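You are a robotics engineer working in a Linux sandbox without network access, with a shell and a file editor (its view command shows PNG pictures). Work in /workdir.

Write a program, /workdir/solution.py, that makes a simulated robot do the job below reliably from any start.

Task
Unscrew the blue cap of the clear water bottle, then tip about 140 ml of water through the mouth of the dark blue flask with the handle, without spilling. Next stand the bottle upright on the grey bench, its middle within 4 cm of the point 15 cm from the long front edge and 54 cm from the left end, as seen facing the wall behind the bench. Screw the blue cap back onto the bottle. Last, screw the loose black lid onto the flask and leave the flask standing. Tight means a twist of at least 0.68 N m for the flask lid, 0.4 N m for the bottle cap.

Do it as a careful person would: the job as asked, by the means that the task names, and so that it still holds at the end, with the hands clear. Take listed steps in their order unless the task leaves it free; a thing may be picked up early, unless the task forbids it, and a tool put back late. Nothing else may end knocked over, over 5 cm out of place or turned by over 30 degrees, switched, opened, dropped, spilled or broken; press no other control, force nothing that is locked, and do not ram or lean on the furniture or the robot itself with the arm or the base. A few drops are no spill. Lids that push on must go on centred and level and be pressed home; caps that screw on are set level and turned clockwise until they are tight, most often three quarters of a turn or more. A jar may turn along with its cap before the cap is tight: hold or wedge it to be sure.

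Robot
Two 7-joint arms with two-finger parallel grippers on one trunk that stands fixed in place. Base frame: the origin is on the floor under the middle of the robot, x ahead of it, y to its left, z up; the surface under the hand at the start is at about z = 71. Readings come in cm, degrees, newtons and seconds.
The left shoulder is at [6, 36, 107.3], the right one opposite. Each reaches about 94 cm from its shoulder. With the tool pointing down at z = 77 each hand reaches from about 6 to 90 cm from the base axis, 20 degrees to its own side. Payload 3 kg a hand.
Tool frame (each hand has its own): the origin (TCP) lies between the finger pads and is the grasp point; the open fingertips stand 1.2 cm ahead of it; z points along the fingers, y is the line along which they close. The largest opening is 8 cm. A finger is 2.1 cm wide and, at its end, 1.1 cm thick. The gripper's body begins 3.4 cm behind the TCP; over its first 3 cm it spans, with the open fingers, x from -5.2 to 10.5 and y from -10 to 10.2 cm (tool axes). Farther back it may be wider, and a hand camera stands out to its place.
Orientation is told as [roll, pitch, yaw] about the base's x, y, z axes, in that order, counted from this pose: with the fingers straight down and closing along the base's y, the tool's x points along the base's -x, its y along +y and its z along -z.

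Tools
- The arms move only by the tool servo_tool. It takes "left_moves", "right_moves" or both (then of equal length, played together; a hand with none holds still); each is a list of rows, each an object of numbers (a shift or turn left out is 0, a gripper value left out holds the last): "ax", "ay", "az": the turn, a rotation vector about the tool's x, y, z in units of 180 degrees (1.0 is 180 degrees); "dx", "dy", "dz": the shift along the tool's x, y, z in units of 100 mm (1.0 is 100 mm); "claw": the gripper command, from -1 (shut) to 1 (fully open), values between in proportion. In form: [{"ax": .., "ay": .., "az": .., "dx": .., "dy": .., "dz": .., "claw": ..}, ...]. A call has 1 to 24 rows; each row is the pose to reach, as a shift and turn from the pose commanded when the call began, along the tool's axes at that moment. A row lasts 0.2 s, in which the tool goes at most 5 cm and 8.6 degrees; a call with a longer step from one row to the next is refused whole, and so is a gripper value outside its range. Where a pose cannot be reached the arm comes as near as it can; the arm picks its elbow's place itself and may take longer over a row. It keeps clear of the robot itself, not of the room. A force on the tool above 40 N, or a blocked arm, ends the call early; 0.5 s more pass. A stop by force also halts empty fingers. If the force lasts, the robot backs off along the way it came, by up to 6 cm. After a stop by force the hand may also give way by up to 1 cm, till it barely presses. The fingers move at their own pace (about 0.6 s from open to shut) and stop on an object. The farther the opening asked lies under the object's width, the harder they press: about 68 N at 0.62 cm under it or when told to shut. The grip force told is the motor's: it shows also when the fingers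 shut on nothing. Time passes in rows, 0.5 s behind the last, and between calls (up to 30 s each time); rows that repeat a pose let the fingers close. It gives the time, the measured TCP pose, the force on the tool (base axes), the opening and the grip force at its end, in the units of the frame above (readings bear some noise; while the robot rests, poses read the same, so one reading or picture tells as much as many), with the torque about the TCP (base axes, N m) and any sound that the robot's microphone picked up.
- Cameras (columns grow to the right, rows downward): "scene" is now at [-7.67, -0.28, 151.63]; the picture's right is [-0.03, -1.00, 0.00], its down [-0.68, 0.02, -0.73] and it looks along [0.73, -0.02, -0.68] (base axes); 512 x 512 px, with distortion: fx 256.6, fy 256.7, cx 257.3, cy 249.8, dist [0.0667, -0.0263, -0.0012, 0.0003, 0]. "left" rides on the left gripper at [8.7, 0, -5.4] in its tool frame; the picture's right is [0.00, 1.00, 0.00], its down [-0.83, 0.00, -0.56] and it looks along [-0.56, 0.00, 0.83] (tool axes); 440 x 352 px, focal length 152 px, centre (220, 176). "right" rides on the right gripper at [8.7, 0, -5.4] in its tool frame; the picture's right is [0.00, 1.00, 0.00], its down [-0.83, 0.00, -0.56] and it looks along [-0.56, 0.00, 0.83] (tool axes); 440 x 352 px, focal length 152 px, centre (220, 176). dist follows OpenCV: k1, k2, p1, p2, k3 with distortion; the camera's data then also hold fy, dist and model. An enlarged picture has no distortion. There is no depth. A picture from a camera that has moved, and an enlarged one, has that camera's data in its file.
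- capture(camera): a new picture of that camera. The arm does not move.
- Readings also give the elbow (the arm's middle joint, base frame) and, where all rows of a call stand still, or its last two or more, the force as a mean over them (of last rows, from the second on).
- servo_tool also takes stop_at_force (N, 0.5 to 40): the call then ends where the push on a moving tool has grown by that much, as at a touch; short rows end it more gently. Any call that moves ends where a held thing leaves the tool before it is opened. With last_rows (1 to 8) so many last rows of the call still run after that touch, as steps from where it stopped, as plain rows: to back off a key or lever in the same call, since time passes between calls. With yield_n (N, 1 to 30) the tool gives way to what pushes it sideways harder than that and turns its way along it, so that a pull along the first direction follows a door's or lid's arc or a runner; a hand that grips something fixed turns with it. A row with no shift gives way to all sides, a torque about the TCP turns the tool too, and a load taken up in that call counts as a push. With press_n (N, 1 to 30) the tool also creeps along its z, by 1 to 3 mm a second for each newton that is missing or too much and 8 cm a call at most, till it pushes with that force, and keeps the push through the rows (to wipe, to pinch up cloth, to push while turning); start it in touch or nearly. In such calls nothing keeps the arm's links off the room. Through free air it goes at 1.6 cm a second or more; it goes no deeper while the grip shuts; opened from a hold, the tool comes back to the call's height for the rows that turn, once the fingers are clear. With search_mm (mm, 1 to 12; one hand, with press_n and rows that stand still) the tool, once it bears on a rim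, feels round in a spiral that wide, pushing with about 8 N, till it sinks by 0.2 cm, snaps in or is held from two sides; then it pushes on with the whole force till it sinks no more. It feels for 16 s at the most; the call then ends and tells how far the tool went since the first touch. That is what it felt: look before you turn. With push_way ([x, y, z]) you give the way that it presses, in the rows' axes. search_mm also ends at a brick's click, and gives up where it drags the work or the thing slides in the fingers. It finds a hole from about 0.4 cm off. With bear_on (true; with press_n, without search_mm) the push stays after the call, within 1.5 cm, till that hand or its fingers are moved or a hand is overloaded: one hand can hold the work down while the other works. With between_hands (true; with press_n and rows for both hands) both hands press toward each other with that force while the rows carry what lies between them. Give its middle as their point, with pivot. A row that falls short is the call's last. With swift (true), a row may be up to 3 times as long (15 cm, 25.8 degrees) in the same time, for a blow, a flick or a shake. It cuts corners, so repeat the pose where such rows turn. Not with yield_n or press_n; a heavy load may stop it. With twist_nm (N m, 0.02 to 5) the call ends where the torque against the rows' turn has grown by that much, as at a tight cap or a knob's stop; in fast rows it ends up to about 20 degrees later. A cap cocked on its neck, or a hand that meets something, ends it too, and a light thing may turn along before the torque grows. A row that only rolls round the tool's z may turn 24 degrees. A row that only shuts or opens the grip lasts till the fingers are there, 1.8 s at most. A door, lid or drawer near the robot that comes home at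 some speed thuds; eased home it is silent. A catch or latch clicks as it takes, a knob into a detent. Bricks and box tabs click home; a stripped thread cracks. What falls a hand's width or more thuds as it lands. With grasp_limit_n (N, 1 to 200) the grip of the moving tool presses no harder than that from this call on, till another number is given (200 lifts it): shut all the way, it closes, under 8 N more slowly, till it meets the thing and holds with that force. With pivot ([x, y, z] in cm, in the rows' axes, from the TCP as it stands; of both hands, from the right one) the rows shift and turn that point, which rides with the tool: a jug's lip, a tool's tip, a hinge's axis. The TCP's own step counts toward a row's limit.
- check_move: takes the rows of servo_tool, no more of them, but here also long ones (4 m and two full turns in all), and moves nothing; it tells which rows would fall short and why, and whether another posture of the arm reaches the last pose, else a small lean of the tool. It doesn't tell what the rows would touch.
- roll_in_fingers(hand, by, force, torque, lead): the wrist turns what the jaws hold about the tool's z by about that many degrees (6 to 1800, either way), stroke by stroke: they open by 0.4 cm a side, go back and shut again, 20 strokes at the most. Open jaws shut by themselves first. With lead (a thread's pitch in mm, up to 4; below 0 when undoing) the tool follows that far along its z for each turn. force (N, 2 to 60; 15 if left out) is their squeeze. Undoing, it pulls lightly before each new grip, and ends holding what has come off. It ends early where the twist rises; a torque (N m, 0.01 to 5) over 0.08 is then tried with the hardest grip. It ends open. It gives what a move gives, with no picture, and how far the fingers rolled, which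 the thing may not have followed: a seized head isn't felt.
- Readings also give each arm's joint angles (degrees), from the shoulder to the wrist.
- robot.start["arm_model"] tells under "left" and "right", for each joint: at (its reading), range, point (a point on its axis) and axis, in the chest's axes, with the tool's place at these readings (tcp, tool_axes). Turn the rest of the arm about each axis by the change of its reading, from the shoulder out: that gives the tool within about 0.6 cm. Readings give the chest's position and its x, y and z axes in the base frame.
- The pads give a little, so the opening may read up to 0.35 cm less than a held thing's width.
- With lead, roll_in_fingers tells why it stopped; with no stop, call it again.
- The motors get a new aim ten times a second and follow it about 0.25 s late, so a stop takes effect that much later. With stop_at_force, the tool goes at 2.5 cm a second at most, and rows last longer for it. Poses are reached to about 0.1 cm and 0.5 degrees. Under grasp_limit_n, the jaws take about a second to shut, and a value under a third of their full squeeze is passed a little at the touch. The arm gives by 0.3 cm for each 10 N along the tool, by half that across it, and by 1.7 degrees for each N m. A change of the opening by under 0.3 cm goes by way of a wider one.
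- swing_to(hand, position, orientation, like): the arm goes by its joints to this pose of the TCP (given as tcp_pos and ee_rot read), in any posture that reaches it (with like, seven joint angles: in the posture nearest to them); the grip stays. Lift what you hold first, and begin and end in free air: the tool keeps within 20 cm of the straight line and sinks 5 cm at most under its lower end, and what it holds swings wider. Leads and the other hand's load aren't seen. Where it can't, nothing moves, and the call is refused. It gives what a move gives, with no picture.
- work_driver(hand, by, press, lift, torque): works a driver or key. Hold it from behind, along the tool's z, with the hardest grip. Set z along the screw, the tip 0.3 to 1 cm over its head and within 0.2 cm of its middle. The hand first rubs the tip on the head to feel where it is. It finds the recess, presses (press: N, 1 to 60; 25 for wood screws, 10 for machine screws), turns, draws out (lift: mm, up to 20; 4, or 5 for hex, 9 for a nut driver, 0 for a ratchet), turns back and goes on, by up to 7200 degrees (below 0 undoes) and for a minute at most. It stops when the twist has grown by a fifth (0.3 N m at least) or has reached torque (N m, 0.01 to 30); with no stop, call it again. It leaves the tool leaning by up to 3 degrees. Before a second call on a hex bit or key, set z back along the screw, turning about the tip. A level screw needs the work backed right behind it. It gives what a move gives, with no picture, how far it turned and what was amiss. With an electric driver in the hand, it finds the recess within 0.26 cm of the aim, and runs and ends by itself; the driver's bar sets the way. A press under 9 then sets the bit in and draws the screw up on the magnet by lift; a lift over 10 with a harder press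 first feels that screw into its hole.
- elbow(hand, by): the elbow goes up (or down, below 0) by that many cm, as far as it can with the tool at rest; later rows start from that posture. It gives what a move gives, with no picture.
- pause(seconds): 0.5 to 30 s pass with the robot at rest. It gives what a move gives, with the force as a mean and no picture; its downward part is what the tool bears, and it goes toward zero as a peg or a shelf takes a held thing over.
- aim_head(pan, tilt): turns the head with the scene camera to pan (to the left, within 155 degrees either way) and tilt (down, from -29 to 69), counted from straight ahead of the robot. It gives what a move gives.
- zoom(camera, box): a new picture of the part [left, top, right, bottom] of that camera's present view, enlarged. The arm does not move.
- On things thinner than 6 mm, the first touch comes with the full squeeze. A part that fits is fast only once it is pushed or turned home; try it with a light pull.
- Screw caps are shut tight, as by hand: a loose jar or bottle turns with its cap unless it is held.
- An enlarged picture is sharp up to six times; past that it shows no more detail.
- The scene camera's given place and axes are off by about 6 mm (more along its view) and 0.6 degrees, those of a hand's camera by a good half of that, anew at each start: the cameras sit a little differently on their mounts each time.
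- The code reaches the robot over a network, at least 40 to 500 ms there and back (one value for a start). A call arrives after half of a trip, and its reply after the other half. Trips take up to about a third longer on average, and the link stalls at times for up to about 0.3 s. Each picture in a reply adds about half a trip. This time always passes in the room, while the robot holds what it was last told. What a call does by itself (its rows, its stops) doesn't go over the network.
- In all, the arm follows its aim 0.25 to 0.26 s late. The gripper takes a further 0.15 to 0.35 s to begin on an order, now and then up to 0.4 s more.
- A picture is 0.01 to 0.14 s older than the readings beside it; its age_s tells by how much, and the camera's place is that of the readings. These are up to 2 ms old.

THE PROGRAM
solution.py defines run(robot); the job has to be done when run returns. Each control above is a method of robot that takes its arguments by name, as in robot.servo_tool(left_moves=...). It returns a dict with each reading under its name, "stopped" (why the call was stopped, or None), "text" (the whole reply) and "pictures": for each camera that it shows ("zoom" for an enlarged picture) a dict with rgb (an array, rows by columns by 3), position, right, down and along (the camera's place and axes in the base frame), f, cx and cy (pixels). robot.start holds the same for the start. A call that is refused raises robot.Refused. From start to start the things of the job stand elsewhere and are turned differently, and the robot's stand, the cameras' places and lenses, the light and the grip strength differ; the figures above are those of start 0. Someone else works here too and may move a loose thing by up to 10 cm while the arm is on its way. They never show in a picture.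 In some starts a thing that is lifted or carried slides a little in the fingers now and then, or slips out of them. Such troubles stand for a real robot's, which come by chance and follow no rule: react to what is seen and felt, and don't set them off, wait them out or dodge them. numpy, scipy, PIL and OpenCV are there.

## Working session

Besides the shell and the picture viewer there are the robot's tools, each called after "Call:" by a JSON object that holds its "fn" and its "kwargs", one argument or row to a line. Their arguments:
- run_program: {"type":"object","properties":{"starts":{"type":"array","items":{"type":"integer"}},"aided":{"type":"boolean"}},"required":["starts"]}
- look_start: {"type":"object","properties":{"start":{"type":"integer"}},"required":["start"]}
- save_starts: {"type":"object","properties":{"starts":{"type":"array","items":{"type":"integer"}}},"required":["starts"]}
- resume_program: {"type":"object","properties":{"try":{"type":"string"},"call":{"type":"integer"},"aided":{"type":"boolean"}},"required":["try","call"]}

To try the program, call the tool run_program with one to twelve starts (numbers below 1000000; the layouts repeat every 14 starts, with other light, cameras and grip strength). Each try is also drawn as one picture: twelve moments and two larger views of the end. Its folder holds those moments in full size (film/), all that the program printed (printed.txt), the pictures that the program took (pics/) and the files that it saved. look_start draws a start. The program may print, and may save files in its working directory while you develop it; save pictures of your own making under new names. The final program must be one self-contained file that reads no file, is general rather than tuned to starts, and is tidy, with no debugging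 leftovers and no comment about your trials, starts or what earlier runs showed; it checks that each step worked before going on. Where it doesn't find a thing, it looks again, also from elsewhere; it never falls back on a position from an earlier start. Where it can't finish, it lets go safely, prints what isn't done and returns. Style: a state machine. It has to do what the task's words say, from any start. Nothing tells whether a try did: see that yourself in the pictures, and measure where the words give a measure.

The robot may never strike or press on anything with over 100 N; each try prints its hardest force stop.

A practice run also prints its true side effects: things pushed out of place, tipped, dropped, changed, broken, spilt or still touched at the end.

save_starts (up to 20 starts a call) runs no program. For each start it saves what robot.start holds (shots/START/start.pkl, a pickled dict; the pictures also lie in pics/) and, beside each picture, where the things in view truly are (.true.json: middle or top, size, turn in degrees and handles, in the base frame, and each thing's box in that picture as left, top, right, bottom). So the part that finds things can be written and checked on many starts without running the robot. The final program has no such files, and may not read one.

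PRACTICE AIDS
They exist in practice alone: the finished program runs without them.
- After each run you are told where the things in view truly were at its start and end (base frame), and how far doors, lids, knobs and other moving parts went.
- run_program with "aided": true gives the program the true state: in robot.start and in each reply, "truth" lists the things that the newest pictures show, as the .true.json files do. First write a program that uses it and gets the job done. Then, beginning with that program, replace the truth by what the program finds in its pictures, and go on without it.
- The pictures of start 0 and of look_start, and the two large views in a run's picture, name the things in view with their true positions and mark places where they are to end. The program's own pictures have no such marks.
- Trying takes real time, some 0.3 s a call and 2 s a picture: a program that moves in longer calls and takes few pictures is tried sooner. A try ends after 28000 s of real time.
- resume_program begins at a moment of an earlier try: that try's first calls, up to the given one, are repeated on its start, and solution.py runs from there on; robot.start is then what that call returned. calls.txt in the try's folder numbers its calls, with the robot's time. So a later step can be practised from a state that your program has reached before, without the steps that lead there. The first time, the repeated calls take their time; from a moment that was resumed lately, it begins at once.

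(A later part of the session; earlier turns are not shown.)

```bash
cd /workdir/dev && cat p3_job.py
```

```text
# ---------------------------------------------------------------- the job

STANDING = {RIM: BENCH + 17.0, LID: BENCH, CAPPED: BENCH + 23.35, RING: BENCH + 21.5, CAP: BENCH + 1.4}
NAMES = {RIM: 'flask', LID: 'lid', CAPPED: 'bottle', RING: 'open bottle', CAP: 'cap'}
RIGHT_OVERHEAD, LEFT_OVERHEAD = BENCH + 28.5, BENCH + 37.0      # the hands pass over everything here
LOOKOUTS = [{'left': (52, 54, 116), 'right': (48, -32, 114)},
            {'left': (42, 36, 120), 'right': (58, -14, 118)},
            {'left': (60, 68, 112), 'right': (38, -42, 112)}]

BOTTLE_YAW, POUR_YAW, FLASK_YAW = -70.0, -55.0, -65.0           # the ways that the left fingers point
BOTTLE_GRIP_HEIGHT, FLASK_GRIP_HEIGHT = 10.0, 12.5
RING_TO_FOOT, RING_TO_MOUTH, NECK_RADIUS = 21.5, 1.5, 1.3
NEWTONS_PER_ML, ML_PER_DEGREE = 0.00981, 22.0
# At each tilt of the bottle, how far its lip stays before and above the middle of the flask's mouth.
LIP_TILT = (0.0, 30.0, 55.0, 70.0, 80.0, 87.0, 95.0, 110.0)
LIP_BACK = (15.0, 10.0, 4.5, 0.8, 0.4, 0.3, 0.3, 0.3)
LIP_HEIGHT = (9.0, 8.5, 6.5, 4.2, 2.8, 1.9, 1.6, 1.6)

# A thing that screws on: its shape alone and in place, and the shape of its seat; its height over the
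# seat when set on and when tight; the TCP's height over it; the fingers' gaps; the twist to be reached.
Closure = namedtuple('Closure', 'alone placed seat set_on tight grip width opening twist')
BOTTLE_CAP = Closure(CAP, CAPPED, RING, 2.15, 1.85, -0.15, (2.7, 3.6), 4.6, 0.6)
FLASK_LID = Closure(LID, LID, RIM, 0.4, 0.05, 2.0, (6.4, 7.4), 8.0, 0.97)
CAP_PITCH = 0.3

STEPS = ('unscrew the cap', 'pour the water', 'stand the bottle at its place', 'screw the cap back on',
         'screw the lid onto the flask')


class Job:
    """The state machine: each state is a method that returns the next state, or None at the end."""

    def __init__(self, robot):
        self.rig = Rig(robot)
        self.left, self.right = self.rig.hands['left'], self.rig.hands['right']
        self.places = {}            # where each shape was last seen
        self.handle = None          # the bearing of the flask's handle
        self.goal = None            # where the bottle is to stand
        self.work_spot = None       # where both hands can work on the flask
        self.lean = 0               # of the right hand against what it holds
        self.in_right = None        # the held cap or lid in the right tool frame: (place, axis)
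        self.ring_in_left = None    # the ring of the held bottle in the left tool frame
        self.squeeze = 30.0         # on the soft bottle
        self.full_weight = None
        self.last_tilt = None
        self.done = set()

    # ------------------------------------------------------------ finding things

    def see(self, shape, reach, camera='right', near=None, **options):
        """Looks for a shape near where it was, and notes its place. Returns the view, or None."""
        near = self.places[shape] if near is None else near
        view = self.rig.look(camera, near, shape.circles[0][0] + reach)
        found = best_fit(view, shape, search(view, shape, near, reach), **options)
        rough = camera != 'right' or reach > 5
        if found is None or abs(found.place[2] - near[2]) > (3.0 if rough else 1.5):
            return None
        ray = found.place - view.position
        self.places[shape] = view.position + ray * (near[2] - view.position[2]) / ray[2] if rough else found.place
        return view

    def measure(self, shape, **options):
        """A close look with the right camera, and a wider one if the thing isn't there: its place."""
        if not (self.see(shape, 2.5, **options) or (self.see(shape, 13, **options) and self.see(shape, 2.5, **options))):
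            self.locate(shape)
            raise Setback(f'the {NAMES[shape]} was not where it had been')
        return self.places[shape]

    def locate(self, shape):
        """Searches the bench for a standing shape, with each camera and from several places."""
        middle = np.array([62.0, 2.0, STANDING[shape]])
        if self.see(shape, 40, 'scene', middle):
            return
        for lookout in LOOKOUTS:
            self.go_to_lookout(lookout)
            if any(self.see(shape, 40, camera, middle) for camera in ('scene', 'right', 'left')):
                return
        raise Stuck(f'the {NAMES[shape]} is nowhere to be seen')

    def go_to_lookout(self, lookout):
        """Takes the hands that are free up and aside."""
        if self.right.read('grip_force') < 5 or self.in_right:
            self.right.travel(np.array(lookout['right'], float), from_above(0), RIGHT_OVERHEAD)
        if self.left.pose()[1][2, 2] < -0.9:
            self.left.travel(np.array(lookout['left'], float), DOWN, LEFT_OVERHEAD)

    def watch(self, shape, yaw, height, short=2.0, **options):
        """Takes the right hand to where its camera, looking toward yaw, sees the shape from above."""
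        R = from_above(yaw)
        self.right.travel(drawn_in(self.places[shape] + height * UP - short * heading(yaw), R), R, RIGHT_OVERHEAD)
        return self.measure(shape, **options)

    def find_handle(self, yaw):
        views = []
        for turn in (0, -70, 60):
            mouth = self.watch(RIM, yaw + turn, 16)
            views.append(self.rig.look('right', mouth - 3 * UP, 10))
            self.handle = handle_bearing(views, mouth)
            if self.handle is not None:
                return
        raise Setback("the flask's handle was not seen")

    def bottle(self):
        return self.places[CAPPED]

    def posts(self, *shapes):
        """The things that are in a hand's way."""
        posts = [(at_height(self.bottle(), STANDING[CAPPED]), 3.3)] if CAPPED in shapes else []
        if RIM in shapes:
            posts += [(self.places[RIM], 3.3), (self.places[RIM] + 5.6 * heading(self.handle) - 1.3 * UP, 1.8)]
        return posts

    # ------------------------------------------------------------ taking things

    def reach_down(self, shape, R, grip, heights, force):
        """Takes a standing thing from above, with a look from each height on the way down."""
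        place = self.places[shape]
        self.right.travel(drawn_in(place + (grip + heights[0]) * UP, R), R, RIGHT_OVERHEAD)
        for height in heights[1:] + (0.0,):
            if apart(self.measure(shape), place) > 2.5:
                raise Setback(f'the {NAMES[shape]} has been moved')
            place = self.places[shape]
            if self.right.move(drawn_in(place + (grip + height) * UP, R), R, step=2.0, stop_at_force=8):
                raise Setback(f'the fingers met something beside the {NAMES[shape]}')
        if self.right.move(place + grip * UP, R, stop_at_force=8):
            raise Setback(f'the fingers met something beside the {NAMES[shape]}')
        self.right.shut(force)

    def reach_in(self, shape, R, height, force):
        """Takes a standing thing from the side with the left hand, while the right camera watches."""
        place, way = self.places[shape], R[:, 2]
        self.left.travel(at_height(place - 6 * way, LEFT_OVERHEAD), R, LEFT_OVERHEAD)
        for back in (11.0, 5.5, 0.3):
            if apart(self.measure(shape), place) > (2.0 if back > 10 else 1.0):
                raise Setback(f'the {NAMES[shape]} has been moved')
            place = self.places[shape]
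            aim = at_height(place - back * way, BENCH + height)
            if back > 10:
                self.left.move(aim, R)
            elif self.left.move(aim, R, step=2.0, stop_at_force=8):
                raise Setback(f'the fingers met something beside the {NAMES[shape]}')
        if apart(self.measure(shape), place) > 0.6:
            raise Setback(f'the {NAMES[shape]} has been moved')
        self.left.shut(force)
        if not self.left.holds(5.3, 7.0):
            raise Setback(f'the left hand missed the {NAMES[shape]}')

    def free_right(self):
        """Opens the right hand and lifts it clear."""
        self.in_right = None
        if self.right.read('finger_gap') < 7.7:
            self.right.open()
        self.right.rise(RIGHT_OVERHEAD)

    def free_left(self):
        """Opens the left hand, draws it back and lifts it clear."""
        self.ring_in_left = None
        if self.left.read('finger_gap') < 7.7:
            self.left.open()
        p, R = self.left.pose()
        if p[2] < BENCH + 20:
            near = [q for shape, q in self.places.items() if shape in (RIM, CAPPED) and apart(q, p) < 9]
            if near:
                self.left.shift(-(10.5 - min(apart(q, p) for q in near)) * R[:, 2], step=2.5)
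        self.left.rise(LEFT_OVERHEAD)

    def note_held(self, place, axis=UP):
        p, R = self.right.pose()
        self.in_right = R.T @ (place - p), R.T @ axis

    def held(self):
        """The place and the axis of the cap or lid in the right hand."""
        p, R = self.right.pose()
        return p + R @ self.in_right[0], R @ self.in_right[1]

    def check_held(self, closure):
        """Looks whether the cap or lid has slid in the fingers; tells whether it was seen."""
        (place, axis), R = self.held(), self.right.pose()[1]
        view = self.rig.look('right', place, closure.alone.circles[0][0] + 1.8)
        guesses = [place + R @ slide for slide in ([0, 0, 0], [0, 0, 0.6], [0.6, 0, 0], [-0.6, 0, 0])]
        found = best_fit(view, closure.alone, guesses, share=0.5, axis=axis, hinge=R[:, 1])
        if found:
            self.note_held(found.place, found.axis if found.axis @ axis < np.cos(np.radians(1.5)) else axis)
        return found is not None

    def note_ring(self, ring):
        p, R = self.left.pose()
        self.ring_in_left = R.T @ (ring - p)

    def ring(self):
        p, R = self.left.pose()
        return p + R @ self.ring_in_left

    def check_ring(self):
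        """Looks whether the open bottle has slid in the fingers; tells whether its ring was seen."""
        ring, R = self.ring(), self.left.pose()[1]
        slides = [[0, 0, 0]] + [[x, 0, z] for x in (0, -1, -2, 1) for z in (0, -1, 1, -2, 2) if x or z]
        found = best_fit(self.rig.look('right', ring, 4.5), RING, [ring + R @ s for s in slides], axis=R[:, 0])
        if found:
            self.note_ring(found.place)
        return found is not None

    # ------------------------------------------------------------ states: getting ready

    def survey(self):
        """Finds the things, and from the bench's corner the bottle's place."""
        self.go_to_lookout(LOOKOUTS[0])
        self.rig.aim_head(2, 45)
        for shape in (CAPPED, RIM, LID):
            self.locate(shape)
        inside = at_height(self.bottle(), BENCH)
        for lookout in LOOKOUTS:
            self.go_to_lookout(lookout)
            found = bench_corner(self.rig.look('left', inside + [0, 36, 0], 30), inside)
            if found:
                corner, yaw = found
                self.goal = corner + GOAL_FROM_FRONT * heading(yaw) - GOAL_FROM_LEFT * heading(yaw + 90)
                self.work_spot = self.goal - 8.5 * heading(yaw) - 21.0 * heading(yaw + 90)
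                return self.calibrate
        raise Stuck("the bench's corner is not to be seen")

    def calibrate(self):
        """Learns how the right camera sits on its mount, from four views of the flask's rim."""
        self.rig.mounts['right'] = np.zeros(6)
        away, views, places = bearing(self.places[RIM] - SHOULDER), [], []
        for turn, lean, height, short in ((0, 0, 22, 8), (0, 20, 12, 6), (90, 0, 12, 3), (180, 0, 12, 3)):
            R, mouth = from_above(away + turn, lean), at_height(self.places[RIM], STANDING[RIM])
            self.right.travel(drawn_in(mouth + height * UP - short * heading(away), R), R, RIGHT_OVERHEAD)
            if not views:
                self.measure(RIM)
            views.append(self.see(RIM, 2.5, share=0.9))
            places.append(self.places[RIM])
            if views[-1] is None:
                raise Setback("the flask's rim was not seen well")
        mount, mouth, misfit = mount_error(views, places)
        if misfit > 4:
            raise Setback('the views of the flask disagree')
        self.rig.mounts['right'], self.places[RIM] = mount, mouth
        return self.move_flask

    def flask_plan(self):
        """How to bring the flask to a free spot with its handle away from the left hand, or None."""
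        mouth, plans = self.places[RIM], []
        shares = np.linspace(0, 1, 7)
        for shift in sorted(([x, y, 0] for x in (0, 3, 6, 9) for y in (0, 3, -3, -6, -9)), key=np.linalg.norm):
            spot = at_height(self.work_spot + shift, mouth[2])
            path = [mouth + (spot - mouth) * s for s in shares]
            if (apart(spot, self.places[LID]) < 14 or apart(spot, self.goal) < 19
                    or min(apart(p, self.places[LID]) for p in path[1:]) < 7.5
                    or min(apart(p, self.bottle()) for p in path[1:]) < 11.5):
                continue
            for lean, turn, handle in np.array(np.meshgrid((0, 15, 25, 35), range(-90, 181, 10), range(-30, 31, 10))).reshape(3, -1).T:
                R, by = from_above(bearing(mouth - SHOULDER) + turn, lean), wrap(FLASK_YAW + handle - self.handle)
                off_handle = abs(wrap(2 * (yaw_of(R) + 90 - self.handle))) / 2
                end = turn + by + wrap(bearing(mouth - SHOULDER) - bearing(spot - SHOULDER))
                low, high = (-80, 80) if lean else (-90, 180)
                if off_handle < 35 or not (low <= turn <= high and low <= end <= high):
                    continue
                poses = [(p - 0.9 * UP, rot(UP, by * s) @ R) for p, s in zip(path, shares)]
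                if all(in_reach(p, Q) for p, Q in poses):
                    gap = min(clearance(p, Q, self.posts(CAPPED)) for p, Q in poses)
                    if gap > 1:
                        merit = 10 * min(gap, 3) + 0.1 * min(off_handle, 60) - 0.5 * lean - 0.05 * abs(by) - 0.01 * abs(turn)
                        plans.append((merit, R, spot, by))
            if plans:
                return max(plans, key=lambda plan: plan[0])[1:]
        return None

    def move_flask(self):
        """Brings the flask, just clear of the bench, to where both hands can work on it."""
        self.free_right()
        self.find_handle(bearing(self.places[RIM] - SHOULDER) + 90)
        self.see(CAPPED, 13, 'scene')
        self.see(LID, 13, 'scene')
        then = self.hold_flask if STEPS[3] in self.done else self.take_bottle
        plan = self.flask_plan()
        if plan is None or (apart(plan[1], self.places[RIM]) < 2 and abs(wrap(self.handle - FLASK_YAW)) < 40):
            return then
        R, spot, by = plan
        self.reach_down(RIM, R, -0.9, (10.0, 3.5), 40.0)
        if not self.right.holds(6.0, 7.0):
            raise Setback('the right hand missed the flask')
        self.note_held(self.places[RIM])
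        self.right.shift(0.8 * UP, step=1.0)
        R = rot(UP, by) @ R
        try:
            self.right.move(spot - R @ self.in_right[0] + 0.8 * UP, R, step=2.0)
            self.right.shift(-1.5 * UP, step=0.3, stop_at_force=4)
        finally:
            self.places[RIM] = at_height(self.held()[0], STANDING[RIM])
        self.handle = wrap(self.handle + by)
        self.free_right()
        if apart(self.measure(RIM), spot) > 2:
            raise Setback('the flask did not get to its spot')
        return then

    # ------------------------------------------------------------ states: the bottle

    def bottle_spot(self):
        """The goal, a little nearer to the right arm where that is stretched there."""
        nearer = np.clip(apart(self.goal, SHOULDER) - 77.0, 0.0, 1.5)
        return self.goal - nearer * heading(bearing(self.goal - SHOULDER))

    def take_bottle(self):
        self.free_left()
        self.watch(CAPPED, BOTTLE_YAW + 180, 11, 8)
        self.reach_in(CAPPED, from_side(BOTTLE_YAW), BOTTLE_GRIP_HEIGHT, self.squeeze)
        self.note_ring(self.measure(CAPPED) - BOTTLE_CAP.tight * UP)
        return self.stand_bottle if STEPS[0] in self.done else self.unscrew_cap

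    def unscrew_cap(self):
        self.free_right()
        top = self.bottle()
        self.lean = least_lean([top, at_height(self.bottle_spot(), top[2])])
        if self.lean is None:
            return self.stand_bottle
        low, high = stroke(top, self.lean)
        self.right.open(5.5)
        self.reach_down(CAPPED, from_above(low, self.lean), BOTTLE_CAP.grip, (7.0, 2.7), 200.0)
        top, turned = self.bottle(), 0.0
        for needed in (330.0, 480.0, 720.0):
            while turned < needed:
                if not self.right.holds(*BOTTLE_CAP.width):
                    raise Setback('the right hand missed the cap')
                by = min(high - wrap(yaw_of(self.right.pose()[1]), (low + high) / 2), needed - turned)
                self.right.turn(top, by, rise=CAP_PITCH * by / 360, pace=12)
                turned += by
                if turned < needed:
                    self.grip_anew(BOTTLE_CAP, top + CAP_PITCH * min(turned, 330) / 360 * UP, low)
            self.note_held(top + 0.3 * UP)
            if not self.right.shift(2.2 * UP, step=0.4, stop_at_force=6):
                break
            self.right.move(top + (BOTTLE_CAP.grip + 0.3) * UP)
            self.squeeze += 8
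            self.left.shut(self.squeeze)
        else:
            raise Setback('the cap did not come off')
        p, R = self.right.pose()
        self.right.move(drawn_in(p + 5 * UP, R))
        if not self.check_ring():
            raise Setback('the neck of the bottle does not show open')
        self.done.add(STEPS[0])
        return self.pour

    def grip_anew(self, closure, place, yaw):
        """Lets go of the cap or lid, turns the hand to yaw and grips again."""
        self.right.open(closure.opening)
        now = wrap(yaw_of(self.right.pose()[1]), bearing(place - SHOULDER) + 45)
        self.right.turn(place, yaw - now, pace=20)
        self.right.move(place + closure.grip * UP, from_above(yaw, self.lean))
        self.right.shut()

    def pour_pose(self, tilt):
        """The left hand's pose that tilts the bottle so, with its lip on the way to the flask's mouth."""
        R = from_side(POUR_YAW, tilt)
        lip = (self.places[RIM] - np.interp(tilt, LIP_TILT, LIP_BACK) * heading(POUR_YAW - 90)
               + np.interp(tilt, LIP_TILT, LIP_HEIGHT) * UP)
        return lip - R @ (self.ring_in_left + [RING_TO_MOUTH, NECK_RADIUS, 0.0]), R

    def tilt_now(self):
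        axis = self.left.pose()[1][:, 0]
        return float(np.degrees(np.arccos(np.clip(axis[2], -1, 1))))

    def tilt_to(self, tilt, pace=5.0, hold=0):
        """Tilts the bottle by pace degrees a row, and stands still for hold rows."""
        start = self.tilt_now()
        p0, shares = self.left.pose()[0], eased(abs(tilt - start) / pace)
        off_path = p0 - self.pour_pose(start)[0]
        poses = [self.pour_pose(start + (tilt - start) * s) for s in shares]
        poses = [(p + (1 - s) * off_path, R) for (p, R), s in zip(poses, shares)]
        self.left.play(poses + poses[-1:] * hold)

    def weigh(self, seconds):
        self.rig.call('pause', seconds=seconds)
        return self.left.weight()

    def pour(self):
        """Tips the bottle over the flask, a little at a time, till it has lost the weight asked for."""
        if self.tilt_now() > 10:
            self.tilt_to(0.0)
        if not self.left.holds(5.3, 7.0):
            raise Stuck('the open bottle has left the hand')
        self.left.rise(BENCH + BOTTLE_GRIP_HEIGHT + 3)
        R = from_above(POUR_YAW + 90)
        self.right.travel(drawn_in(self.places[RIM] + 16 * UP + 4 * heading(POUR_YAW + 90), R), R, RIGHT_OVERHEAD + 3)
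        if self.full_weight is None:
            self.full_weight = self.weigh(16)
        self.measure(RIM)
        self.left.move(*self.pour_pose(0.0), step=2.0)
        for tilt in (55.0, 70.0):
            mouth = self.places[RIM]
            self.tilt_to(tilt)
            if not (self.see(RIM, 2.5, share=0.55) and apart(self.places[RIM], mouth) < 1 and self.check_ring()):
                raise Setback('the bottle and the flask were not seen in line')
            self.places[RIM] = mouth if apart(self.places[RIM], mouth) < 0.3 else self.places[RIM]
        poured = 0.0 if self.last_tilt is None else (self.full_weight - self.weigh(6)) / NEWTONS_PER_ML
        for _ in range(3):
            if poured > POUR_ML - 9:
                break
            self.let_run(poured)
            poured = (self.full_weight - self.weigh(8)) / NEWTONS_PER_ML
        self.tilt_to(0.0)
        if abs(poured - POUR_ML) < 25:
            self.done.add(STEPS[1])
        print(f'Poured about {poured:.0f} ml.')
        return self.stand_bottle

    def let_run(self, poured):
        """Tilts on while the water runs, and back when nearly enough has gone."""
        onset = 87.0 - (self.full_weight - 2.6) / NEWTONS_PER_ML / ML_PER_DEGREE
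        tilt = float(np.clip(onset, 72.0, 88.0)) if self.last_tilt is None else self.last_tilt
        self.tilt_to(tilt - 4, pace=3.0)
        while tilt < LIP_TILT[-1]:
            self.check_ring()
            tilt += float(np.clip(0.6 * (POUR_ML - poured) / ML_PER_DEGREE, 0.3, 2.0))
            self.last_tilt = tilt
            self.tilt_to(tilt, pace=1.5, hold=14)
            poured = (self.full_weight - self.left.weight()) / NEWTONS_PER_ML
            if poured > POUR_ML - 14:
                break
        self.tilt_to(min(onset, tilt) - 9, pace=3.0)

    def stand_bottle(self):
        """Sets the bottle down at its place, lets it settle and takes hold of it again."""
        shape = RING if STEPS[0] in self.done and STEPS[3] not in self.done else CAPPED
        R, spot = from_side(BOTTLE_YAW), at_height(self.bottle_spot(), STANDING[RING])
        self.left.rise(BENCH + BOTTLE_GRIP_HEIGHT + 3)
        self.left.move(spot + 3 * UP - R @ self.ring_in_left, R, step=2.0)
        self.left.shift(-1.5 * UP, step=1.0, stop_at_force=5)
        if not self.left.shift(-4.5 * UP, step=0.3, stop_at_force=4):
            raise Setback('the bottle did not meet the bench')
        self.left.open()
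        self.places[RING], self.places[CAPPED] = spot, at_height(spot, STANDING[CAPPED])
        place = self.watch(shape, bearing(spot - SHOULDER), 10)
        self.left.move(at_height(place - 0.3 * R[:, 2], BENCH + BOTTLE_GRIP_HEIGHT), R, stop_at_force=8)
        self.left.shut(self.squeeze)
        self.places[CAPPED] = at_height(self.measure(shape), STANDING[CAPPED])
        self.note_ring(at_height(self.bottle(), STANDING[RING]))
        if apart(self.bottle(), self.goal) > 3:
            raise Setback('the bottle stands beside its place')
        if STEPS[0] not in self.done:
            return self.unscrew_cap
        self.done.add(STEPS[2])
        return self.inspect if STEPS[3] in self.done else self.set_cap

    # ------------------------------------------------------------ states: the cap and the lid

    def set_on(self, closure, look_from):
        """Sets the held cap or lid level on its seat, with the wrist wound up for turning."""
        seat = self.places[closure.seat]
        R = from_above(stroke(seat + 2 * UP, self.lean)[1], self.lean)
        self.right.travel(drawn_in(seat + look_from * UP, R), R, RIGHT_OVERHEAD)
        seat = self.measure(closure.seat)
        for gap in (1.6, 1.1):
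            if not self.right.holds(*closure.width):
                raise Setback(f'the {NAMES[closure.alone]} has left the hand')
            self.check_held(closure)
            axis = R @ self.in_right[1]
            R = Rotation.from_rotvec(np.cross(axis, UP)).as_matrix() @ R
            self.right.move(seat + (closure.set_on + gap) * UP - R @ self.in_right[0], R, step=2.0)
        self.right.move(seat + (closure.set_on - 0.6) * UP - R @ self.in_right[0], R, step=0.25, stop_at_force=4)
        if self.held()[0][2] > seat[2] + closure.set_on + 0.35:
            self.right.play([self.right.pose()] * 3, press_n=6, search_mm=4, push_way=self.downward())
        if abs(self.held()[0][2] - seat[2] - closure.set_on) > 0.45:
            raise Setback(f'the {NAMES[closure.alone]} does not sit on its thread')

    def downward(self):
        return [float(v) for v in -self.right.pose()[1][2]]

    def screw_down(self, closure):
        """Turns the cap or lid clockwise till it is tight; tells whether it then sits as it should."""
        seat = self.places[closure.seat]
        place = at_height(self.held()[0], seat[2] + closure.tight + 0.1)
        low, high = stroke(seat + 2 * UP, self.lean)
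        back = min(low + 180, high)

        def yaw():
            return wrap(yaw_of(self.right.pose()[1]), (low + high) / 2)

        self.right.shut()
        turned, snug = 0.0, False
        while not snug and turned < 800:
            start = yaw()
            snug = self.right.turn(place, low - start, pace=10, press_n=6, push_way=self.downward(), twist_nm=0.2)
            turned += start - yaw()
            if not snug:
                self.grip_anew(closure, place, back)
        if not snug or turned < 150:
            return False
        twist = 0.3
        for _ in range(25):
            if yaw() < low + 2:
                self.grip_anew(closure, place, back)
            self.right.turn(place, -float(np.clip(9 * (closure.twist - twist), 1.5, 4.0)))
            twist = self.right.read('ft_torque')[2]
            if twist > closure.twist:
                break
        self.right.open(closure.opening)
        p, R = self.right.pose()
        self.right.move(drawn_in(p + 7 * UP, R))
        self.places[closure.placed] = place
        seen = self.see(closure.placed, 2.5)
        return bool(twist > 0.85 * closure.twist and seen
                    and np.linalg.norm(self.places[closure.placed] - seat - closure.tight * UP) < 0.6)

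    def set_cap(self):
        self.set_on(BOTTLE_CAP, 9.0)
        return self.screw_cap

    def screw_cap(self):
        if not self.screw_down(BOTTLE_CAP):
            raise Stuck('the cap does not get tight')
        self.done.add(STEPS[3])
        self.free_right()
        return self.hold_flask

    def hold_flask(self):
        """Takes the flask with the camera below, which leaves the room above it to the right hand."""
        self.free_left()
        self.find_handle(FLASK_YAW + 180)
        mouth = self.places[RIM]

        def room(yaw):
            R = from_side(yaw, 180)
            path = [at_height(mouth - back * R[:, 2], BENCH + FLASK_GRIP_HEIGHT) for back in (0, 4, 8, 11)]
            return min(clearance(p, R, self.posts(CAPPED)) for p in path)

        yaws = [y for y in np.arange(-85.0, -54.0, 5.0) if abs(wrap(y - self.handle)) < 55 and room(y) > 1]
        if not yaws or least_lean([mouth + 2 * UP]) is None:
            return self.move_flask
        yaw = max(yaws, key=lambda y: min(room(y), 2.5) - 0.02 * abs(y - FLASK_YAW))
        self.watch(RIM, yaw + 180, 13, 8)
        if self.left.pose()[1][2, 0] > 0.5:
            self.left.move(R=from_side(yaw, 90))
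        self.reach_in(RIM, from_side(yaw, 180), FLASK_GRIP_HEIGHT, 200.0)
        self.measure(RIM)
        return self.take_lid

    def take_lid(self):
        self.free_right()
        foot = self.watch(LID, bearing(self.places[LID] - SHOULDER), 28)
        grips = []
        for lean in (0, 15):
            low, high = stroke(foot + FLASK_LID.grip * UP, lean)
            for yaw in np.arange(low, high, 10.0):
                gap = clearance(foot + FLASK_LID.grip * UP, from_above(yaw, lean), self.posts(RIM, CAPPED))
                if gap > 0.8:
                    grips.append((min(gap, 6) - 0.3 * lean, yaw, lean))
        if not grips:
            self.free_left()
            return self.move_flask
        _, yaw, self.lean = max(grips)
        self.reach_down(LID, from_above(yaw, self.lean), FLASK_LID.grip, (12.0, 4.5), 60.0)
        if not self.right.holds(*FLASK_LID.width):
            raise Setback('the right hand missed the lid')
        self.note_held(self.places[LID])
        self.check_held(FLASK_LID)
        return self.set_lid

    def set_lid(self):
        self.set_on(FLASK_LID, 16.0)
        return self.screw_lid

    def screw_lid(self):
        if not self.screw_down(FLASK_LID):
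            raise Stuck('the lid does not get tight')
        self.done.add(STEPS[4])
        return self.inspect

    def inspect(self):
        """Takes the hands clear, and looks whether the bottle still stands at its place."""
        self.free_right()
        self.free_left()
        if apart(self.watch(CAPPED, bearing(self.bottle() - SHOULDER), 12, 6), self.goal) > 3:
            self.done.discard(STEPS[2])
            return self.take_bottle
        return None

    # ------------------------------------------------------------ running

    def let_go(self):
        """Sets down what the hands hold and takes them clear."""
        self.free_right()
        self.free_left()

    def run(self):
        state, visits = self.survey, Counter()
        try:
            while state:
                visits[state] += 1
                if visits[state] > 6:
                    raise Stuck(f'the step "{state.__name__}" keeps failing')
                try:
                    state = state()
                except (Setback, self.rig.robot.Refused) as setback:
                    print(f'Trying "{state.__name__}" anew: {setback}.')
        except Stuck as reason:
            print(f'Giving up: {reason}.')
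            self.let_go()
        left = [step for step in STEPS if step not in self.done]
        print('Not done: ' + '; '.join(left) + '.' if left else 'All steps are done.')


def run(robot):
    Job(robot).run()
```

```bash
cd /workdir/dev && cat p1_vision.py dbg.py build.sh lg.sh
```

```text
# ---------------------------------------------------------------- seeing

# A round thing: its outline is that of these circles (radius, height over its reference point).
# It counts as seen when the given share of this outline lies on edges of the feature.
Shape = namedtuple('Shape', 'circles feature share')
RIM = Shape(((3.27, 0.0),), 'dark', 0.8)                                # from the flask's mouth
LID = Shape(((3.48, 0.0), (3.48, 1.8), (3.07, 2.62)), 'dark', 0.6)      # from the lid's foot
CAP = Shape(((1.63, -1.33), (1.63, -0.1), (1.54, 0.0)), 'blue', 0.7)    # from the cap's top
CAPPED = Shape(((1.62, -1.85),) + CAP.circles, 'blue', 0.75)            # the cap and the ring
RING = Shape(((1.63, -0.06), (1.63, 0.06)), 'blue', 0.7)                # the ring on the open neck

Fit = namedtuple('Fit', 'place axis share')


def camera_of(picture):
    return np.array(picture['position']), np.column_stack([picture['right'], picture['down'], picture['along']])


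class View:
    """An enlarged picture with its camera, corrected by the known error of the camera's mount."""

    def __init__(self, picture, mount):
        self.given = camera_of(picture)
        self.position, self.axes = self.mounted(mount)
        self.f, self.centre = picture['f'], np.array([picture['cx'], picture['cy']]) - 0.5
        r, g, b = np.moveaxis(cv2.GaussianBlur(picture['rgb'].astype(np.float32), (0, 0), 0.8), 2, 0)
        self.size = np.array(r.shape[::-1])
        self.features = {'dark': -np.log((r + g + b) / 3 + 25) / 0.45,
                         'blue': (b - np.maximum(r, g) - 0.5 * np.abs(g - r)) / (b + 25) / 0.22}

    def mounted(self, mount):
        position, axes = self.given
        return position + axes @ mount[:3], axes @ Rotation.from_rotvec(mount[3:]).as_matrix()

    def project(self, points):
        d = (points - self.position) @ self.axes
        return self.centre + self.f * d[..., :2] / np.maximum(d[..., 2:], 1e-3)

    def shows(self, pixels):
        return ((pixels >= 1) & (pixels <= self.size - 2)).all(axis=-1)

    def sample(self, feature, pixels):
        """The feature at these pixels; a step of 1 is a plain edge."""
        flat = np.clip(pixels, -9, 9999).reshape(-1, pixels.shape[-2], 2).astype(np.float32)
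        parts = [cv2.remap(self.features[feature], flat[i:i + 30000], None, cv2.INTER_LINEAR,
                           borderMode=cv2.BORDER_REPLICATE) for i in range(0, len(flat), 30000)]
        return np.concatenate(parts).reshape(pixels.shape[:-1])

    def contrast(self, feature, inside, outside):
        """How much more of the feature the inside points show than their partners: -1 to 1."""
        a, b = self.project(inside), self.project(outside)
        step = np.clip(self.sample(feature, a) - self.sample(feature, b), -1.0, 1.0)
        return np.where(self.shows(a) & self.shows(b), step, 0.0)


def search(view, shape, middle, reach, count=3):
    """The best matches of an upright shape on a level grid round middle."""
    step = 0.15 if shape is RING and reach < 5 else 0.3 if reach < 15 else 0.5
    line = np.arange(-reach, reach + step / 2, step)
    places = middle + np.stack(np.broadcast_arrays(line[:, None], line, 0.0), axis=-1).reshape(-1, 3)
    places = places[view.shows(view.project(places))]
    if not len(places):
        return []
    away = unit((places - view.position) * [1, 1, 0] + 1e-9)[:, None]
    angles = np.radians(np.arange(7.5, 360, 15))[:, None]
    outward = np.cos(angles) * away + np.sin(angles) * np.cross(UP, away)
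    radii, heights = np.array(shape.circles).T
    edge = places[:, None] + np.where(np.cos(angles) > 0, heights.max(), heights.min()) * UP
    inside = edge + (radii.max() - (0.12 if shape is RING else 0.6)) * outward
    score = view.contrast(shape.feature, inside, edge + (radii.max() + 0.45) * outward).mean(axis=1)
    if shape is RIM:            # the flask's dark wall must show under its mouth
        wall = view.project(places[:, None] - 2.0 * away - np.array([[5.0], [8.0], [11.0], [14.0]]) * UP)
        light = np.percentile(view.sample('dark', view.project(edge + 5.0 * outward)), 25, axis=1)[:, None]
        score -= 0.15 * ((view.sample('dark', wall) - light < 1.0) & view.shows(wall)).sum(axis=1)
    matches = []
    while len(matches) < count and score.max() > 0.25:
        matches.append(places[np.argmax(score)])
        score[np.linalg.norm(places - matches[-1], axis=1) < radii.max()] = 0.0
    return matches


def outline(pixels, count=120):
    """Evenly spread points on the convex outline of these pixels, and their outward normals."""
    hull = cv2.convexHull(pixels.astype(np.float32))[:, 0].astype(float)
    edges = np.roll(hull, -1, axis=0) - hull
    lengths = np.linalg.norm(edges, axis=1)
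    ends = np.cumsum(lengths)
    marks = (np.arange(count) + 0.5) * ends[-1] / count
    k = np.searchsorted(ends, marks)
    points = hull[k] + edges[k] * (1 - (ends[k] - marks) / lengths[k])[:, None]
    normals = unit(edges[k][:, ::-1] * [1, -1])
    return points, normals * np.sign(((points - hull.mean(axis=0)) * normals).sum())


def fit(view, shape, place, axis=UP, hinge=None, pinch=None, slack=0.5, depth_slack=0.5):
    """Fits the shape's outline to the picture's edges, within about slack of the given place.

    The shape may also turn about the line hinge, and be pressed oval along the line pinch.
    """
    ray = unit(place - view.position)
    scale = view.f / max((place - view.position) @ view.axes[:, 2], 1.0)
    side = unit(np.cross(axis, [0.6, 0.8, 0.01]))
    circle = heading(np.arange(0.0, 360.0, 4.0)) @ np.array([side, np.cross(axis, side), axis])
    model = np.concatenate([r * circle + h * axis for r, h in shape.circles])

    def turn(x):
        return np.eye(3) if hinge is None else rot(hinge, 20 * x[3])

    def drawn(x):
        pressed = model if pinch is None else model - 0.2 * x[4] * np.outer(model @ pinch, pinch)
        return view.project(place + x[:3] + pressed @ turn(x).T)

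    def misses(x, normals, reached):
        return (normals @ drawn(x).T).max(axis=1) - reached

    def cost(x, normals, reached, give):
        miss = misses(x, normals, reached) / give
        return np.r_[miss / np.sqrt(1 + miss ** 2), x[:3] @ ray / depth_slack, x[:3] / 2, x[3:]]

    x = np.zeros(5)
    for width in (slack, 0.6 * slack, 0.15, 0.08):
        points, normals = outline(drawn(x))
        points, normals = points[view.shows(points)], normals[view.shows(points)]
        if len(points) < 30:
            return Fit(place, axis, 0.0)
        span = max(width * scale, 2.5)
        offsets = np.arange(-span - 1.5, span + 1.6, 0.25)
        profile = view.sample(shape.feature, points[:, None] + offsets[:, None] * normals[:, None])
        drop = profile[:, :-12] - profile[:, 12:]
        if shape is RIM and scale > 12:     # a bright line shows inside the rim: take the outer plain edge
            peaks = drop >= cv2.dilate(drop, np.ones((1, 9)))
            best = np.argmax(peaks * (np.minimum(drop, 0.6) + 0.1 * offsets[6:-6] / span), axis=1)
        else:
            best = np.argmax(drop * (1 - 0.4 * (offsets[6:-6] / span) ** 2), axis=1)
        strong = drop[np.arange(len(best)), best] > 0.3
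        if strong.sum() < 20:
            return Fit(place, axis, 0.0)
        normals = normals[strong]
        reached = (points[strong] * normals).sum(axis=1) + offsets[6:-6][best[strong]]
        x = least_squares(cost, x, args=(normals, reached, max(span / 4, 0.8)), x_scale=0.1, max_nfev=12).x
    on_edge = np.abs(misses(x, normals, reached)) < max(0.06 * scale, 1.0)
    return Fit(place + x[:3], turn(x) @ axis, on_edge.sum() / 120)


def best_fit(view, shape, guesses, share=None, **options):
    """The fit with the most outline on edges, or None if none has enough."""
    best = None
    for guess in guesses:
        for slack in (0.5, 0.2):
            found = fit(view, shape, guess, slack=slack, **options)
            if found.share >= (best.share if best else share or shape.share):
                best = found
            if found.share > 0.95:
                return found
    return best


def mount_error(views, places):
    """From sightings of one still thing: the camera's error on its mount, the thing's place, the worst misfit."""
    seen = [(p - v.position) @ v.axes for v, p in zip(views, places)]

    def misses(x):
        out = []
        for view, s in zip(views, seen):
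            position, axes = view.mounted(x[:6])
            miss, ray = (x[6:9] - position) @ axes - s * (1 + x[9]), unit(s)
            out.append(np.r_[(miss - (miss @ ray) * ray) / 0.015, miss @ ray / 0.08])
        return np.concatenate(out)

    spread = np.array([0.3, 0.3, 0.3, 0.006, 0.006, 0.006])
    x = least_squares(lambda x: np.r_[misses(x), x[:6] / spread, x[9] / 0.005],
                      np.r_[np.zeros(6), np.mean(places, axis=0), 0.0], x_scale='jac').x
    return x[:6], x[6:9], float(np.abs(misses(x)).max())


def handle_bearing(views, mouth):
    """The way that the flask's handle points, or None if it doesn't stand out."""
    bearings = np.arange(-180.0, 180.0, 3.0)
    out, across = heading(bearings)[:, None], heading(bearings + 90)[:, None]
    radii, depths = np.array([[4.4, 2.0], [5.2, 2.0], [6.0, 2.2], [6.8, 3.2], [6.8, 4.5], [6.8, 6.0]]).T[..., None]
    tube = mouth + radii * out - depths * UP
    score = np.zeros(len(bearings))
    for view in views:
        for aside in (across, UP, unit(out + UP)):
            both = [view.contrast('dark', tube, tube + s * 1.4 * aside) for s in (-1, 1)]
            score += np.maximum(np.minimum(*both), 0.0).mean(axis=1)
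    score = sum(np.roll(score, k) for k in (-1, 0, 1)) / 3 / len(views)
    best = int(np.argmax(score))
    rival = score[np.abs(wrap(bearings - bearings[best])) > 30].max()
    return float(bearings[best]) if score[best] > max(0.2, 1.5 * rival) else None


def first_edge(view, start, way, offsets):
    """Going from start along way on the bench: (how far, how plain) the first straight edge across it is."""
    steps = np.arange(0.0, 80.0, 0.2)
    pixels = view.project(start + steps[:, None] * heading(way) + offsets[:, None, None] * heading(way - 90))
    dark, shown = view.sample('dark', pixels), view.shows(pixels)
    change = np.abs(dark[:, 3:] - dark[:, :-3]) * (shown[:, 3:] & shown[:, :-3])
    plain = np.percentile(cv2.dilate(change, np.ones((1, 3))), 30, axis=0)
    hits = np.flatnonzero(plain > 0.3)
    if not len(hits):
        return None, 0.0
    return steps[hits[0]] + 0.5, np.percentile(change[:, hits[0]:hits[0] + 10], 30, axis=0).max()


def bench_corner(view, inside):
    """From a point on the bench: its front left corner and the bearing of its depth, or None."""
    tries = [(first_edge(view, inside, yaw + 180, np.arange(8.0, 34.0)), yaw) for yaw in np.arange(-10.0, 10.1, 1.0)]
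    (front, plain), yaw = max(tries, key=lambda t: t[0][1])
    if front is None:
        return None
    on_edge = inside - front * heading(yaw) + 10.0 * heading(yaw + 90)
    left, _ = first_edge(view, on_edge, yaw + 90, np.arange(2.0, 20.0))
    return None if left is None else (on_edge + left * heading(yaw + 90), yaw)


# ======== development only
import time as _time, traceback as _tb, sys as _sys, pickle as _pk
np.set_printoptions(precision=2, suppress=True, linewidth=200, legacy='1.25')
_S = dict(n=0, T={}, t0=_time.time())
_call = Rig.call
def _who():
    return '>'.join([f.name for f in _tb.extract_stack()[:-2] if f.name in Job.__dict__ and f.name != 'run'][-3:])
def _dbg_call(self, control, **a):
    try:
        r = _call(self, control, **a)
    except Exception as e:
        print('REFUSED', control, str(e)[:300]); raise
    _S['n'] += 1
    _S['T'].update({t['name']: t for t in r.get('truth', [])})
    if control in ('servo_tool', 'pause'):
        s = 'right' if 'right_moves' in a else 'left'; h = self.hands[s]; R = h.pose()[1]
        o = ' '.join('%s=%s' % (k[:5], v) for k, v in a.items() if not k.endswith('moves') and k != 'push_way')
        ang = 'yaw %.0f lean %.1f' % (wrap(yaw_of(R), 90), np.degrees(np.arccos(min(-R[2, 2], 1)))) if s == 'right' else 'az %.0f tilt %.1f' % (bearing(R[:, 2]), np.degrees(np.arccos(np.clip(R[2, 0], -1, 1))))
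        known = ('time_s', 'left_', 'right_', 'chest', 'head pan', 'left joints allow', 'right joints allow', 'stops so far')
        ex = [l[:150] for l in r['text'].split('\n') if not l.startswith(known) and not l.startswith('stopped in')]
        print('%d t%.0f %s %s n%d %s' % (_S['n'], r['time_s'], _who(), s[0].upper(), len(a.get(s + '_moves', [])), o), r[s + '_tcp_pos'], ang, 'F', r.get(s + '_mean force', r[s + '_ft_force']), 'Tz', r[s + '_ft_torque'][2], 'gap', r[s + '_finger_gap'], r[s + '_grip_force'], ('STOP ' + r['stopped'][11:90]) if r['stopped'] else '', *ex)
    return r
Rig.call = _dbg_call
_bf = best_fit
def best_fit(view, shape, guesses, **o):
    f = _bf(view, shape, guesses, **o)
    name, dz = {RIM: ('flask', 8.5), LID: ('flask lid', -1.8), CAP: ('bottle cap', .7), CAPPED: ('bottle cap', .7), RING: ('water bottle', 10)}[shape]
    t = _S['T'].get(name); e = ''
    if t:
        X = np.array(t['centre']) + dz * UP - (2.1 * heading(t['yaw']) if shape is RIM else 0)
        e = 'true %s yaw %s tilt %s' % (X, t['yaw'], t['tilt']) + (' ERR %s' % (f.place - X) if f else '')
    print('   %d see %s' % (_S['n'], NAMES[shape]), (f.place, round(f.share, 2), 'tilt %.1f' % np.degrees(np.arccos(min(f.axis[2], 1)))) if f else 'NONE', e)
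    return f
def _loud(name):
    f = globals()[name]
    def g(*a, **k):
        r = f(*a, **k); print('  ', name, r); return r
    globals()[name] = g
for _n in ('mount_error', 'handle_bearing', 'bench_corner', 'least_lean'): _loud(_n)
def run(robot):
    try:
        Job(robot).run()
    except Exception:
        _tb.print_exc(file=_sys.stdout)
    print('real', int(_time.time() - _S['t0']))
    print('-' * 2400)
#!/bin/bash
cd /workdir/dev; cat p0_head.py p1_vision.py p2_hand.py p3_job.py "$@" > ../solution.py; python3 -m py_compile ../solution.py; rm -rf ../__pycache__
#!/bin/bash
# lg.sh run pattern [width]
grep -E "$2" /workdir/runs/$1/printed.txt | sed -E 's/array//g; s/ +/ /g; s/, /,/g; s/grasp=/g=/; s/STOP row ([0-9]+) \((left|right) hand\): the (force on the tool changed|torque grew).*/STOP\1/; s/^([0-9]+ t[0-9]+) [a-z_>]*>([a-z_]+) /\1 \2 /' | cut -c1-${3:-150}
```

```bash
cd /workdir && ls runs | tail -12; ls runs/009_start106 | head; grep -n "Trying\|Giving\|Poured\|Not done\|All steps" runs/009_start*/printed.txt | cut -c1-220
```

```text
005_start6
006_start6
007_start6
008_start0
008_start4
008_start5
009_start100
009_start102
009_start103
009_start106
009_start109
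009_start112
calls.txt
film
film.png
pics
printed.txt
solution.py
runs/009_start100/printed.txt:83:Trying "pour" anew: the bottle and the flask were not seen in line.
runs/009_start100/printed.txt:93:Trying "pour" anew: the bottle and the flask were not seen in line.
runs/009_start100/printed.txt:116:Poured about 158 ml.
runs/009_start100/printed.txt:135:Trying "set_cap" anew: the cap does not sit on its thread.
runs/009_start100/printed.txt:145:Trying "set_cap" anew: the cap does not sit on its thread.
runs/009_start100/printed.txt:209:Trying "set_lid" anew: the flask was not where it had been.
runs/009_start100/printed.txt:217:Trying "set_lid" anew: the flask was not where it had been.
runs/009_start100/printed.txt:223:Trying "set_lid" anew: the flask was not where it had been.
runs/009_start100/printed.txt:228:Trying "set_lid" anew: the flask was not where it had been.
runs/009_start100/printed.txt:233:Trying "set_lid" anew: the flask was not where it had been.
runs/009_start100/printed.txt:238:Trying "set_lid" anew: the flask was not where it had been.
runs/009_start100/printed.txt:239:Giving up: the step "set_lid" keeps failing.
runs/009_start100/printed.txt:244:Not done: screw the lid onto the flask.
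runs/009_start102/printed.txt:92:Poured about 149 ml.
runs/009_start102/printed.txt:165:Trying "set_lid" anew: the flask was not where it had been.
runs/009_start102/printed.txt:192:Trying "inspect" anew: stopped in row 8 (right hand): the force on the tool passed its limit at 40 N (the readings are from after the stop); the commanded pose is now the measured one.
runs/009_start102/printed.txt:195:Trying "inspect" anew: stopped in row 4 (right hand): the force on the tool passed its limit at 63 N (the readings are from after the stop) (hand on the other arm); the commanded pose is
runs/009_start102/printed.txt:197:Trying "inspect" anew: stopped in row 4 (right hand): the force on the tool passed its limit at 62 N (the readings are from after the stop) (hand on the other arm); the commanded pose is
runs/009_start102/printed.txt:199:Trying "inspect" anew: stopped in row 4 (right hand): the force on the tool passed its limit at 61 N (the readings are from after the stop) (hand on the other arm); the commanded pose is
runs/009_start102/printed.txt:201:Trying "inspect" anew: stopped in row 4 (left hand): the force on the tool passed its limit at 45 N (the readings are from after the stop) (hand on the other arm); the commanded pose is 
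runs/009_start102/printed.txt:203:Trying "inspect" anew: stopped in row 4 (left hand): the force on the tool passed its limit at 47 N (the readings are from after the stop) (hand on the other arm); the commanded pose is 
runs/009_start102/printed.txt:204:Giving up: the step "inspect" keeps failing.
runs/009_start102/printed.txt:205:All steps are done.
runs/009_start103/printed.txt:65:Trying "unscrew_cap" anew: the right hand missed the cap.
runs/009_start103/printed.txt:76:Trying "unscrew_cap" anew: the right hand missed the cap.
runs/009_start103/printed.txt:87:Trying "unscrew_cap" anew: the right hand missed the cap.
runs/009_start103/printed.txt:98:Trying "unscrew_cap" anew: the right hand missed the cap.
runs/009_start103/printed.txt:109:Trying "unscrew_cap" anew: the right hand missed the cap.
runs/009_start103/printed.txt:120:Trying "unscrew_cap" anew: the right hand missed the cap.
runs/009_start103/printed.txt:121:Giving up: the step "unscrew_cap" keeps failing.
runs/009_start106/printed.txt:18:Trying "calibrate" anew: the flask's rim was not seen well.
runs/009_start106/printed.txt:29:Trying "calibrate" anew: the flask's rim was not seen well.
runs/009_start106/printed.txt:139:Poured about -34 ml.
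runs/009_start106/printed.txt:157:Trying "set_cap" anew: the cap does not sit on its thread.
runs/009_start106/printed.txt:264:Giving up: the lid does not get tight.
runs/009_start106/printed.txt:269:Not done: pour the water; screw the lid onto the flask.
runs/009_start109/printed.txt:18:Trying "calibrate" anew: the flask's rim was not seen well.
runs/009_start109/printed.txt:106:Poured about 139 ml.
runs/009_start109/printed.txt:125:Trying "set_cap" anew: the cap does not sit on its thread.
runs/009_start109/printed.txt:135:Trying "set_cap" anew: the cap does not sit on its thread.
runs/009_start109/printed.txt:145:Trying "set_cap" anew: the cap does not sit on its thread.
runs/009_start109/printed.txt:155:Trying "set_cap" anew: the cap does not sit on its thread.
runs/009_start109/printed.txt:237:Trying "inspect" anew: stopped in row 7 (right hand): the force on the tool passed its limit at 40 N (the readings are from after the stop) (hand on the other arm); the commanded pose is
runs/009_start109/printed.txt:240:Trying "inspect" anew: stopped in row 3 (right hand): the force on the tool passed its limit at 43 N (the readings are from after the stop) (hand on the other arm); the commanded pose is
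runs/009_start109/printed.txt:243:Trying "inspect" anew: stopped in row 3 (right hand): the force on the tool passed its limit at 40 N (the readings are from after the stop); the commanded pose is now the measured one.
runs/009_start109/printed.txt:245:Trying "inspect" anew: stopped in row 4 (left hand): the force on the tool passed its limit at 40 N (the readings are from after the stop) (hand on the other arm); the commanded pose is 
runs/009_start109/printed.txt:247:Trying "inspect" anew: stopped in row 4 (right hand): the force on the tool passed its limit at 44 N (the readings are from after the stop) (hand on the other arm); the commanded pose is
runs/009_start109/printed.txt:250:Trying "inspect" anew: stopped in row 4 (left hand): the force on the tool passed its limit at 45 N (the readings are from after the stop) (hand on the other arm); the commanded pose is 
runs/009_start109/printed.txt:251:Giving up: the step "inspect" keeps failing.
runs/009_start109/printed.txt:252:All steps are done.
runs/009_start112/printed.txt:18:Trying "calibrate" anew: the flask's rim was not seen well.
runs/009_start112/printed.txt:29:Trying "calibrate" anew: the flask's rim was not seen well.
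runs/009_start112/printed.txt:40:Trying "calibrate" anew: the flask's rim was not seen well.
runs/009_start112/printed.txt:51:Trying "calibrate" anew: the flask's rim was not seen well.
runs/009_start112/printed.txt:62:Trying "calibrate" anew: the flask's rim was not seen well.
runs/009_start112/printed.txt:73:Trying "calibrate" anew: the flask's rim was not seen well.
runs/009_start112/printed.txt:74:Giving up: the step "calibrate" keeps failing.
runs/009_start112/printed.txt:75:Not done: unscrew the cap; pour the water; stand the bottle at its place; screw the cap back on; screw the lid onto the flask.
```

```bash
cd /workdir && dev/lg.sh 009_start106 'pour|let_run|weigh|Poured' 170 | head -60
```

```text
93 t175 pour L n3 [54.11,25.28,84.09] az -70 tilt 0.2 F [0.2,0.8,0.5] Tz -0.03 gap 5.96 27.0 
94 t177 pour R n3 [54.38,25.07,102.52] yaw 32 lean 20.3 F [-0.7,0.9,0.7] Tz -0.01 gap 3.11 59.5 
95 t179 pour R n7 [57.06,5.71,104.18] yaw 35 lean 0.1 F [1.0,-0.1,-0.1] Tz -0.01 gap 3.11 60.3 
96 t196 weigh L n0 secon=16 [54.11,25.28,84.09] az -70 tilt 0.2 F [-0.07,0.15,0.03] Tz 0.01 gap 5.97 27.0 
98 t199 pour L n11 [66.81,12.58,84.35] az -55 tilt 0.3 F [-0.2,-0.1,-2.7] Tz -0.03 gap 5.97 26.4 
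99 t203 tilt_to L n13 [66.22,12.19,88.08] az -55 tilt 54.5 F [-0.4,-0.3,-2.4] Tz 0.03 gap 5.96 27.3 
102 t207 tilt_to L n6 [61.98,9.46,90.41] az -55 tilt 70.1 F [0.0,-0.7,-2.0] Tz 0.0 gap 5.96 27.5 
105 t210 tilt_to L n7 [62.05,9.19,90.94] az -55 tilt 84.2 F [-0.4,0.7,-3.0] Tz 0.0 gap 5.96 27.7 
107 t217 tilt_to L n20 [61.84,9.35,91.55] az -55 tilt 89.8 F [0.06,0.2,-2.21] Tz 0.01 gap 5.96 27.1 
109 t223 tilt_to L n18 [62.07,9.32,91.6] az -55 tilt 92.2 F [-0.01,-0.03,-1.75] Tz 0.02 gap 5.96 27.5 
111 t230 tilt_to L n18 [61.95,9.32,91.85] az -55 tilt 94.0 F [-0.13,-0.06,-1.43] Tz 0.02 gap 5.96 26.8 
113 t236 tilt_to L n18 [61.85,9.2,92.14] az -55 tilt 96.0 F [-0.02,-0.04,-1.02] Tz 0.03 gap 5.92 26.6 
115 t242 tilt_to L n18 [61.71,9.3,92.43] az -55 tilt 98.2 F [-0.1,0.06,-0.48] Tz -0.02 gap 5.91 26.0 
117 t248 tilt_to L n18 [61.75,9.11,92.83] az -55 tilt 99.8 F [-0.22,0.12,-0.54] Tz 0.02 gap 5.91 25.5 
119 t255 tilt_to L n18 [61.61,9.11,93.16] az -55 tilt 101.9 F [-0.09,0.14,-0.35] Tz 0.01 gap 5.9 28.1 
121 t260 tilt_to L n18 [61.54,9.01,93.48] az -55 tilt 103.9 F [-0.06,0.04,-0.32] Tz -0.01 gap 5.9 27.7 
123 t266 tilt_to L n18 [61.31,8.88,93.96] az -55 tilt 106.2 F [-0.04,0.08,-0.27] Tz 0.02 gap 5.9 28.2 
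125 t271 tilt_to L n18 [61.34,9.03,93.47] az -55 tilt 108.1 F [0.17,-0.01,-0.35] Tz 0.0 gap 5.9 28.6 
127 t277 tilt_to L n18 [61.33,8.92,93.9] az -55 tilt 109.9 F [0.09,-0.09,-0.35] Tz 0.0 gap 5.9 28.6 
128 t280 tilt_to L n9 [62.0,9.44,90.85] az -55 tilt 90.6 F [0.0,-0.4,-0.3] Tz -0.01 gap 5.9 28.1 
129 t288 weigh L n0 secon=8 [62.0,9.44,90.87] az -55 tilt 90.6 F [0.0,-0.02,-0.32] Tz -0.01 gap 5.9 29.2 
130 t291 tilt_to L n8 [61.51,9.11,93.2] az -55 tilt 105.8 F [-0.6,-0.3,0.5] Tz 0.04 gap 5.9 28.4 
131 t293 tilt_to L n8 [62.06,9.35,90.8] az -55 tilt 90.0 F [0.8,0.6,0.3] Tz 0.02 gap 5.9 28.9 
132 t302 weigh L n0 secon=8 [62.07,9.36,90.83] az -55 tilt 90.1 F [0.04,0.02,-0.27] Tz -0.02 gap 5.9 28.1 
133 t304 tilt_to L n8 [61.47,9.14,93.26] az -55 tilt 106.0 F [-1.0,-0.1,0.2] Tz -0.02 gap 5.9 28.3 
134 t307 tilt_to L n8 [61.93,9.4,90.75] az -55 tilt 90.0 F [0.6,-0.4,0.0] Tz 0.03 gap 5.9 28.8 
135 t316 weigh L n0 secon=8 [61.93,9.4,90.75] az -55 tilt 90.0 F [-0.05,0.06,-0.3] Tz -0.03 gap 5.9 27.8 
136 t321 tilt_to L n21 [66.75,12.75,87.2] az -55 tilt 0.2 F [0.1,0.5,0.9] Tz 0.02 gap 5.9 28.3 
Poured about -34 ml.
Not done: pour the water; screw the lid onto the flask.
```

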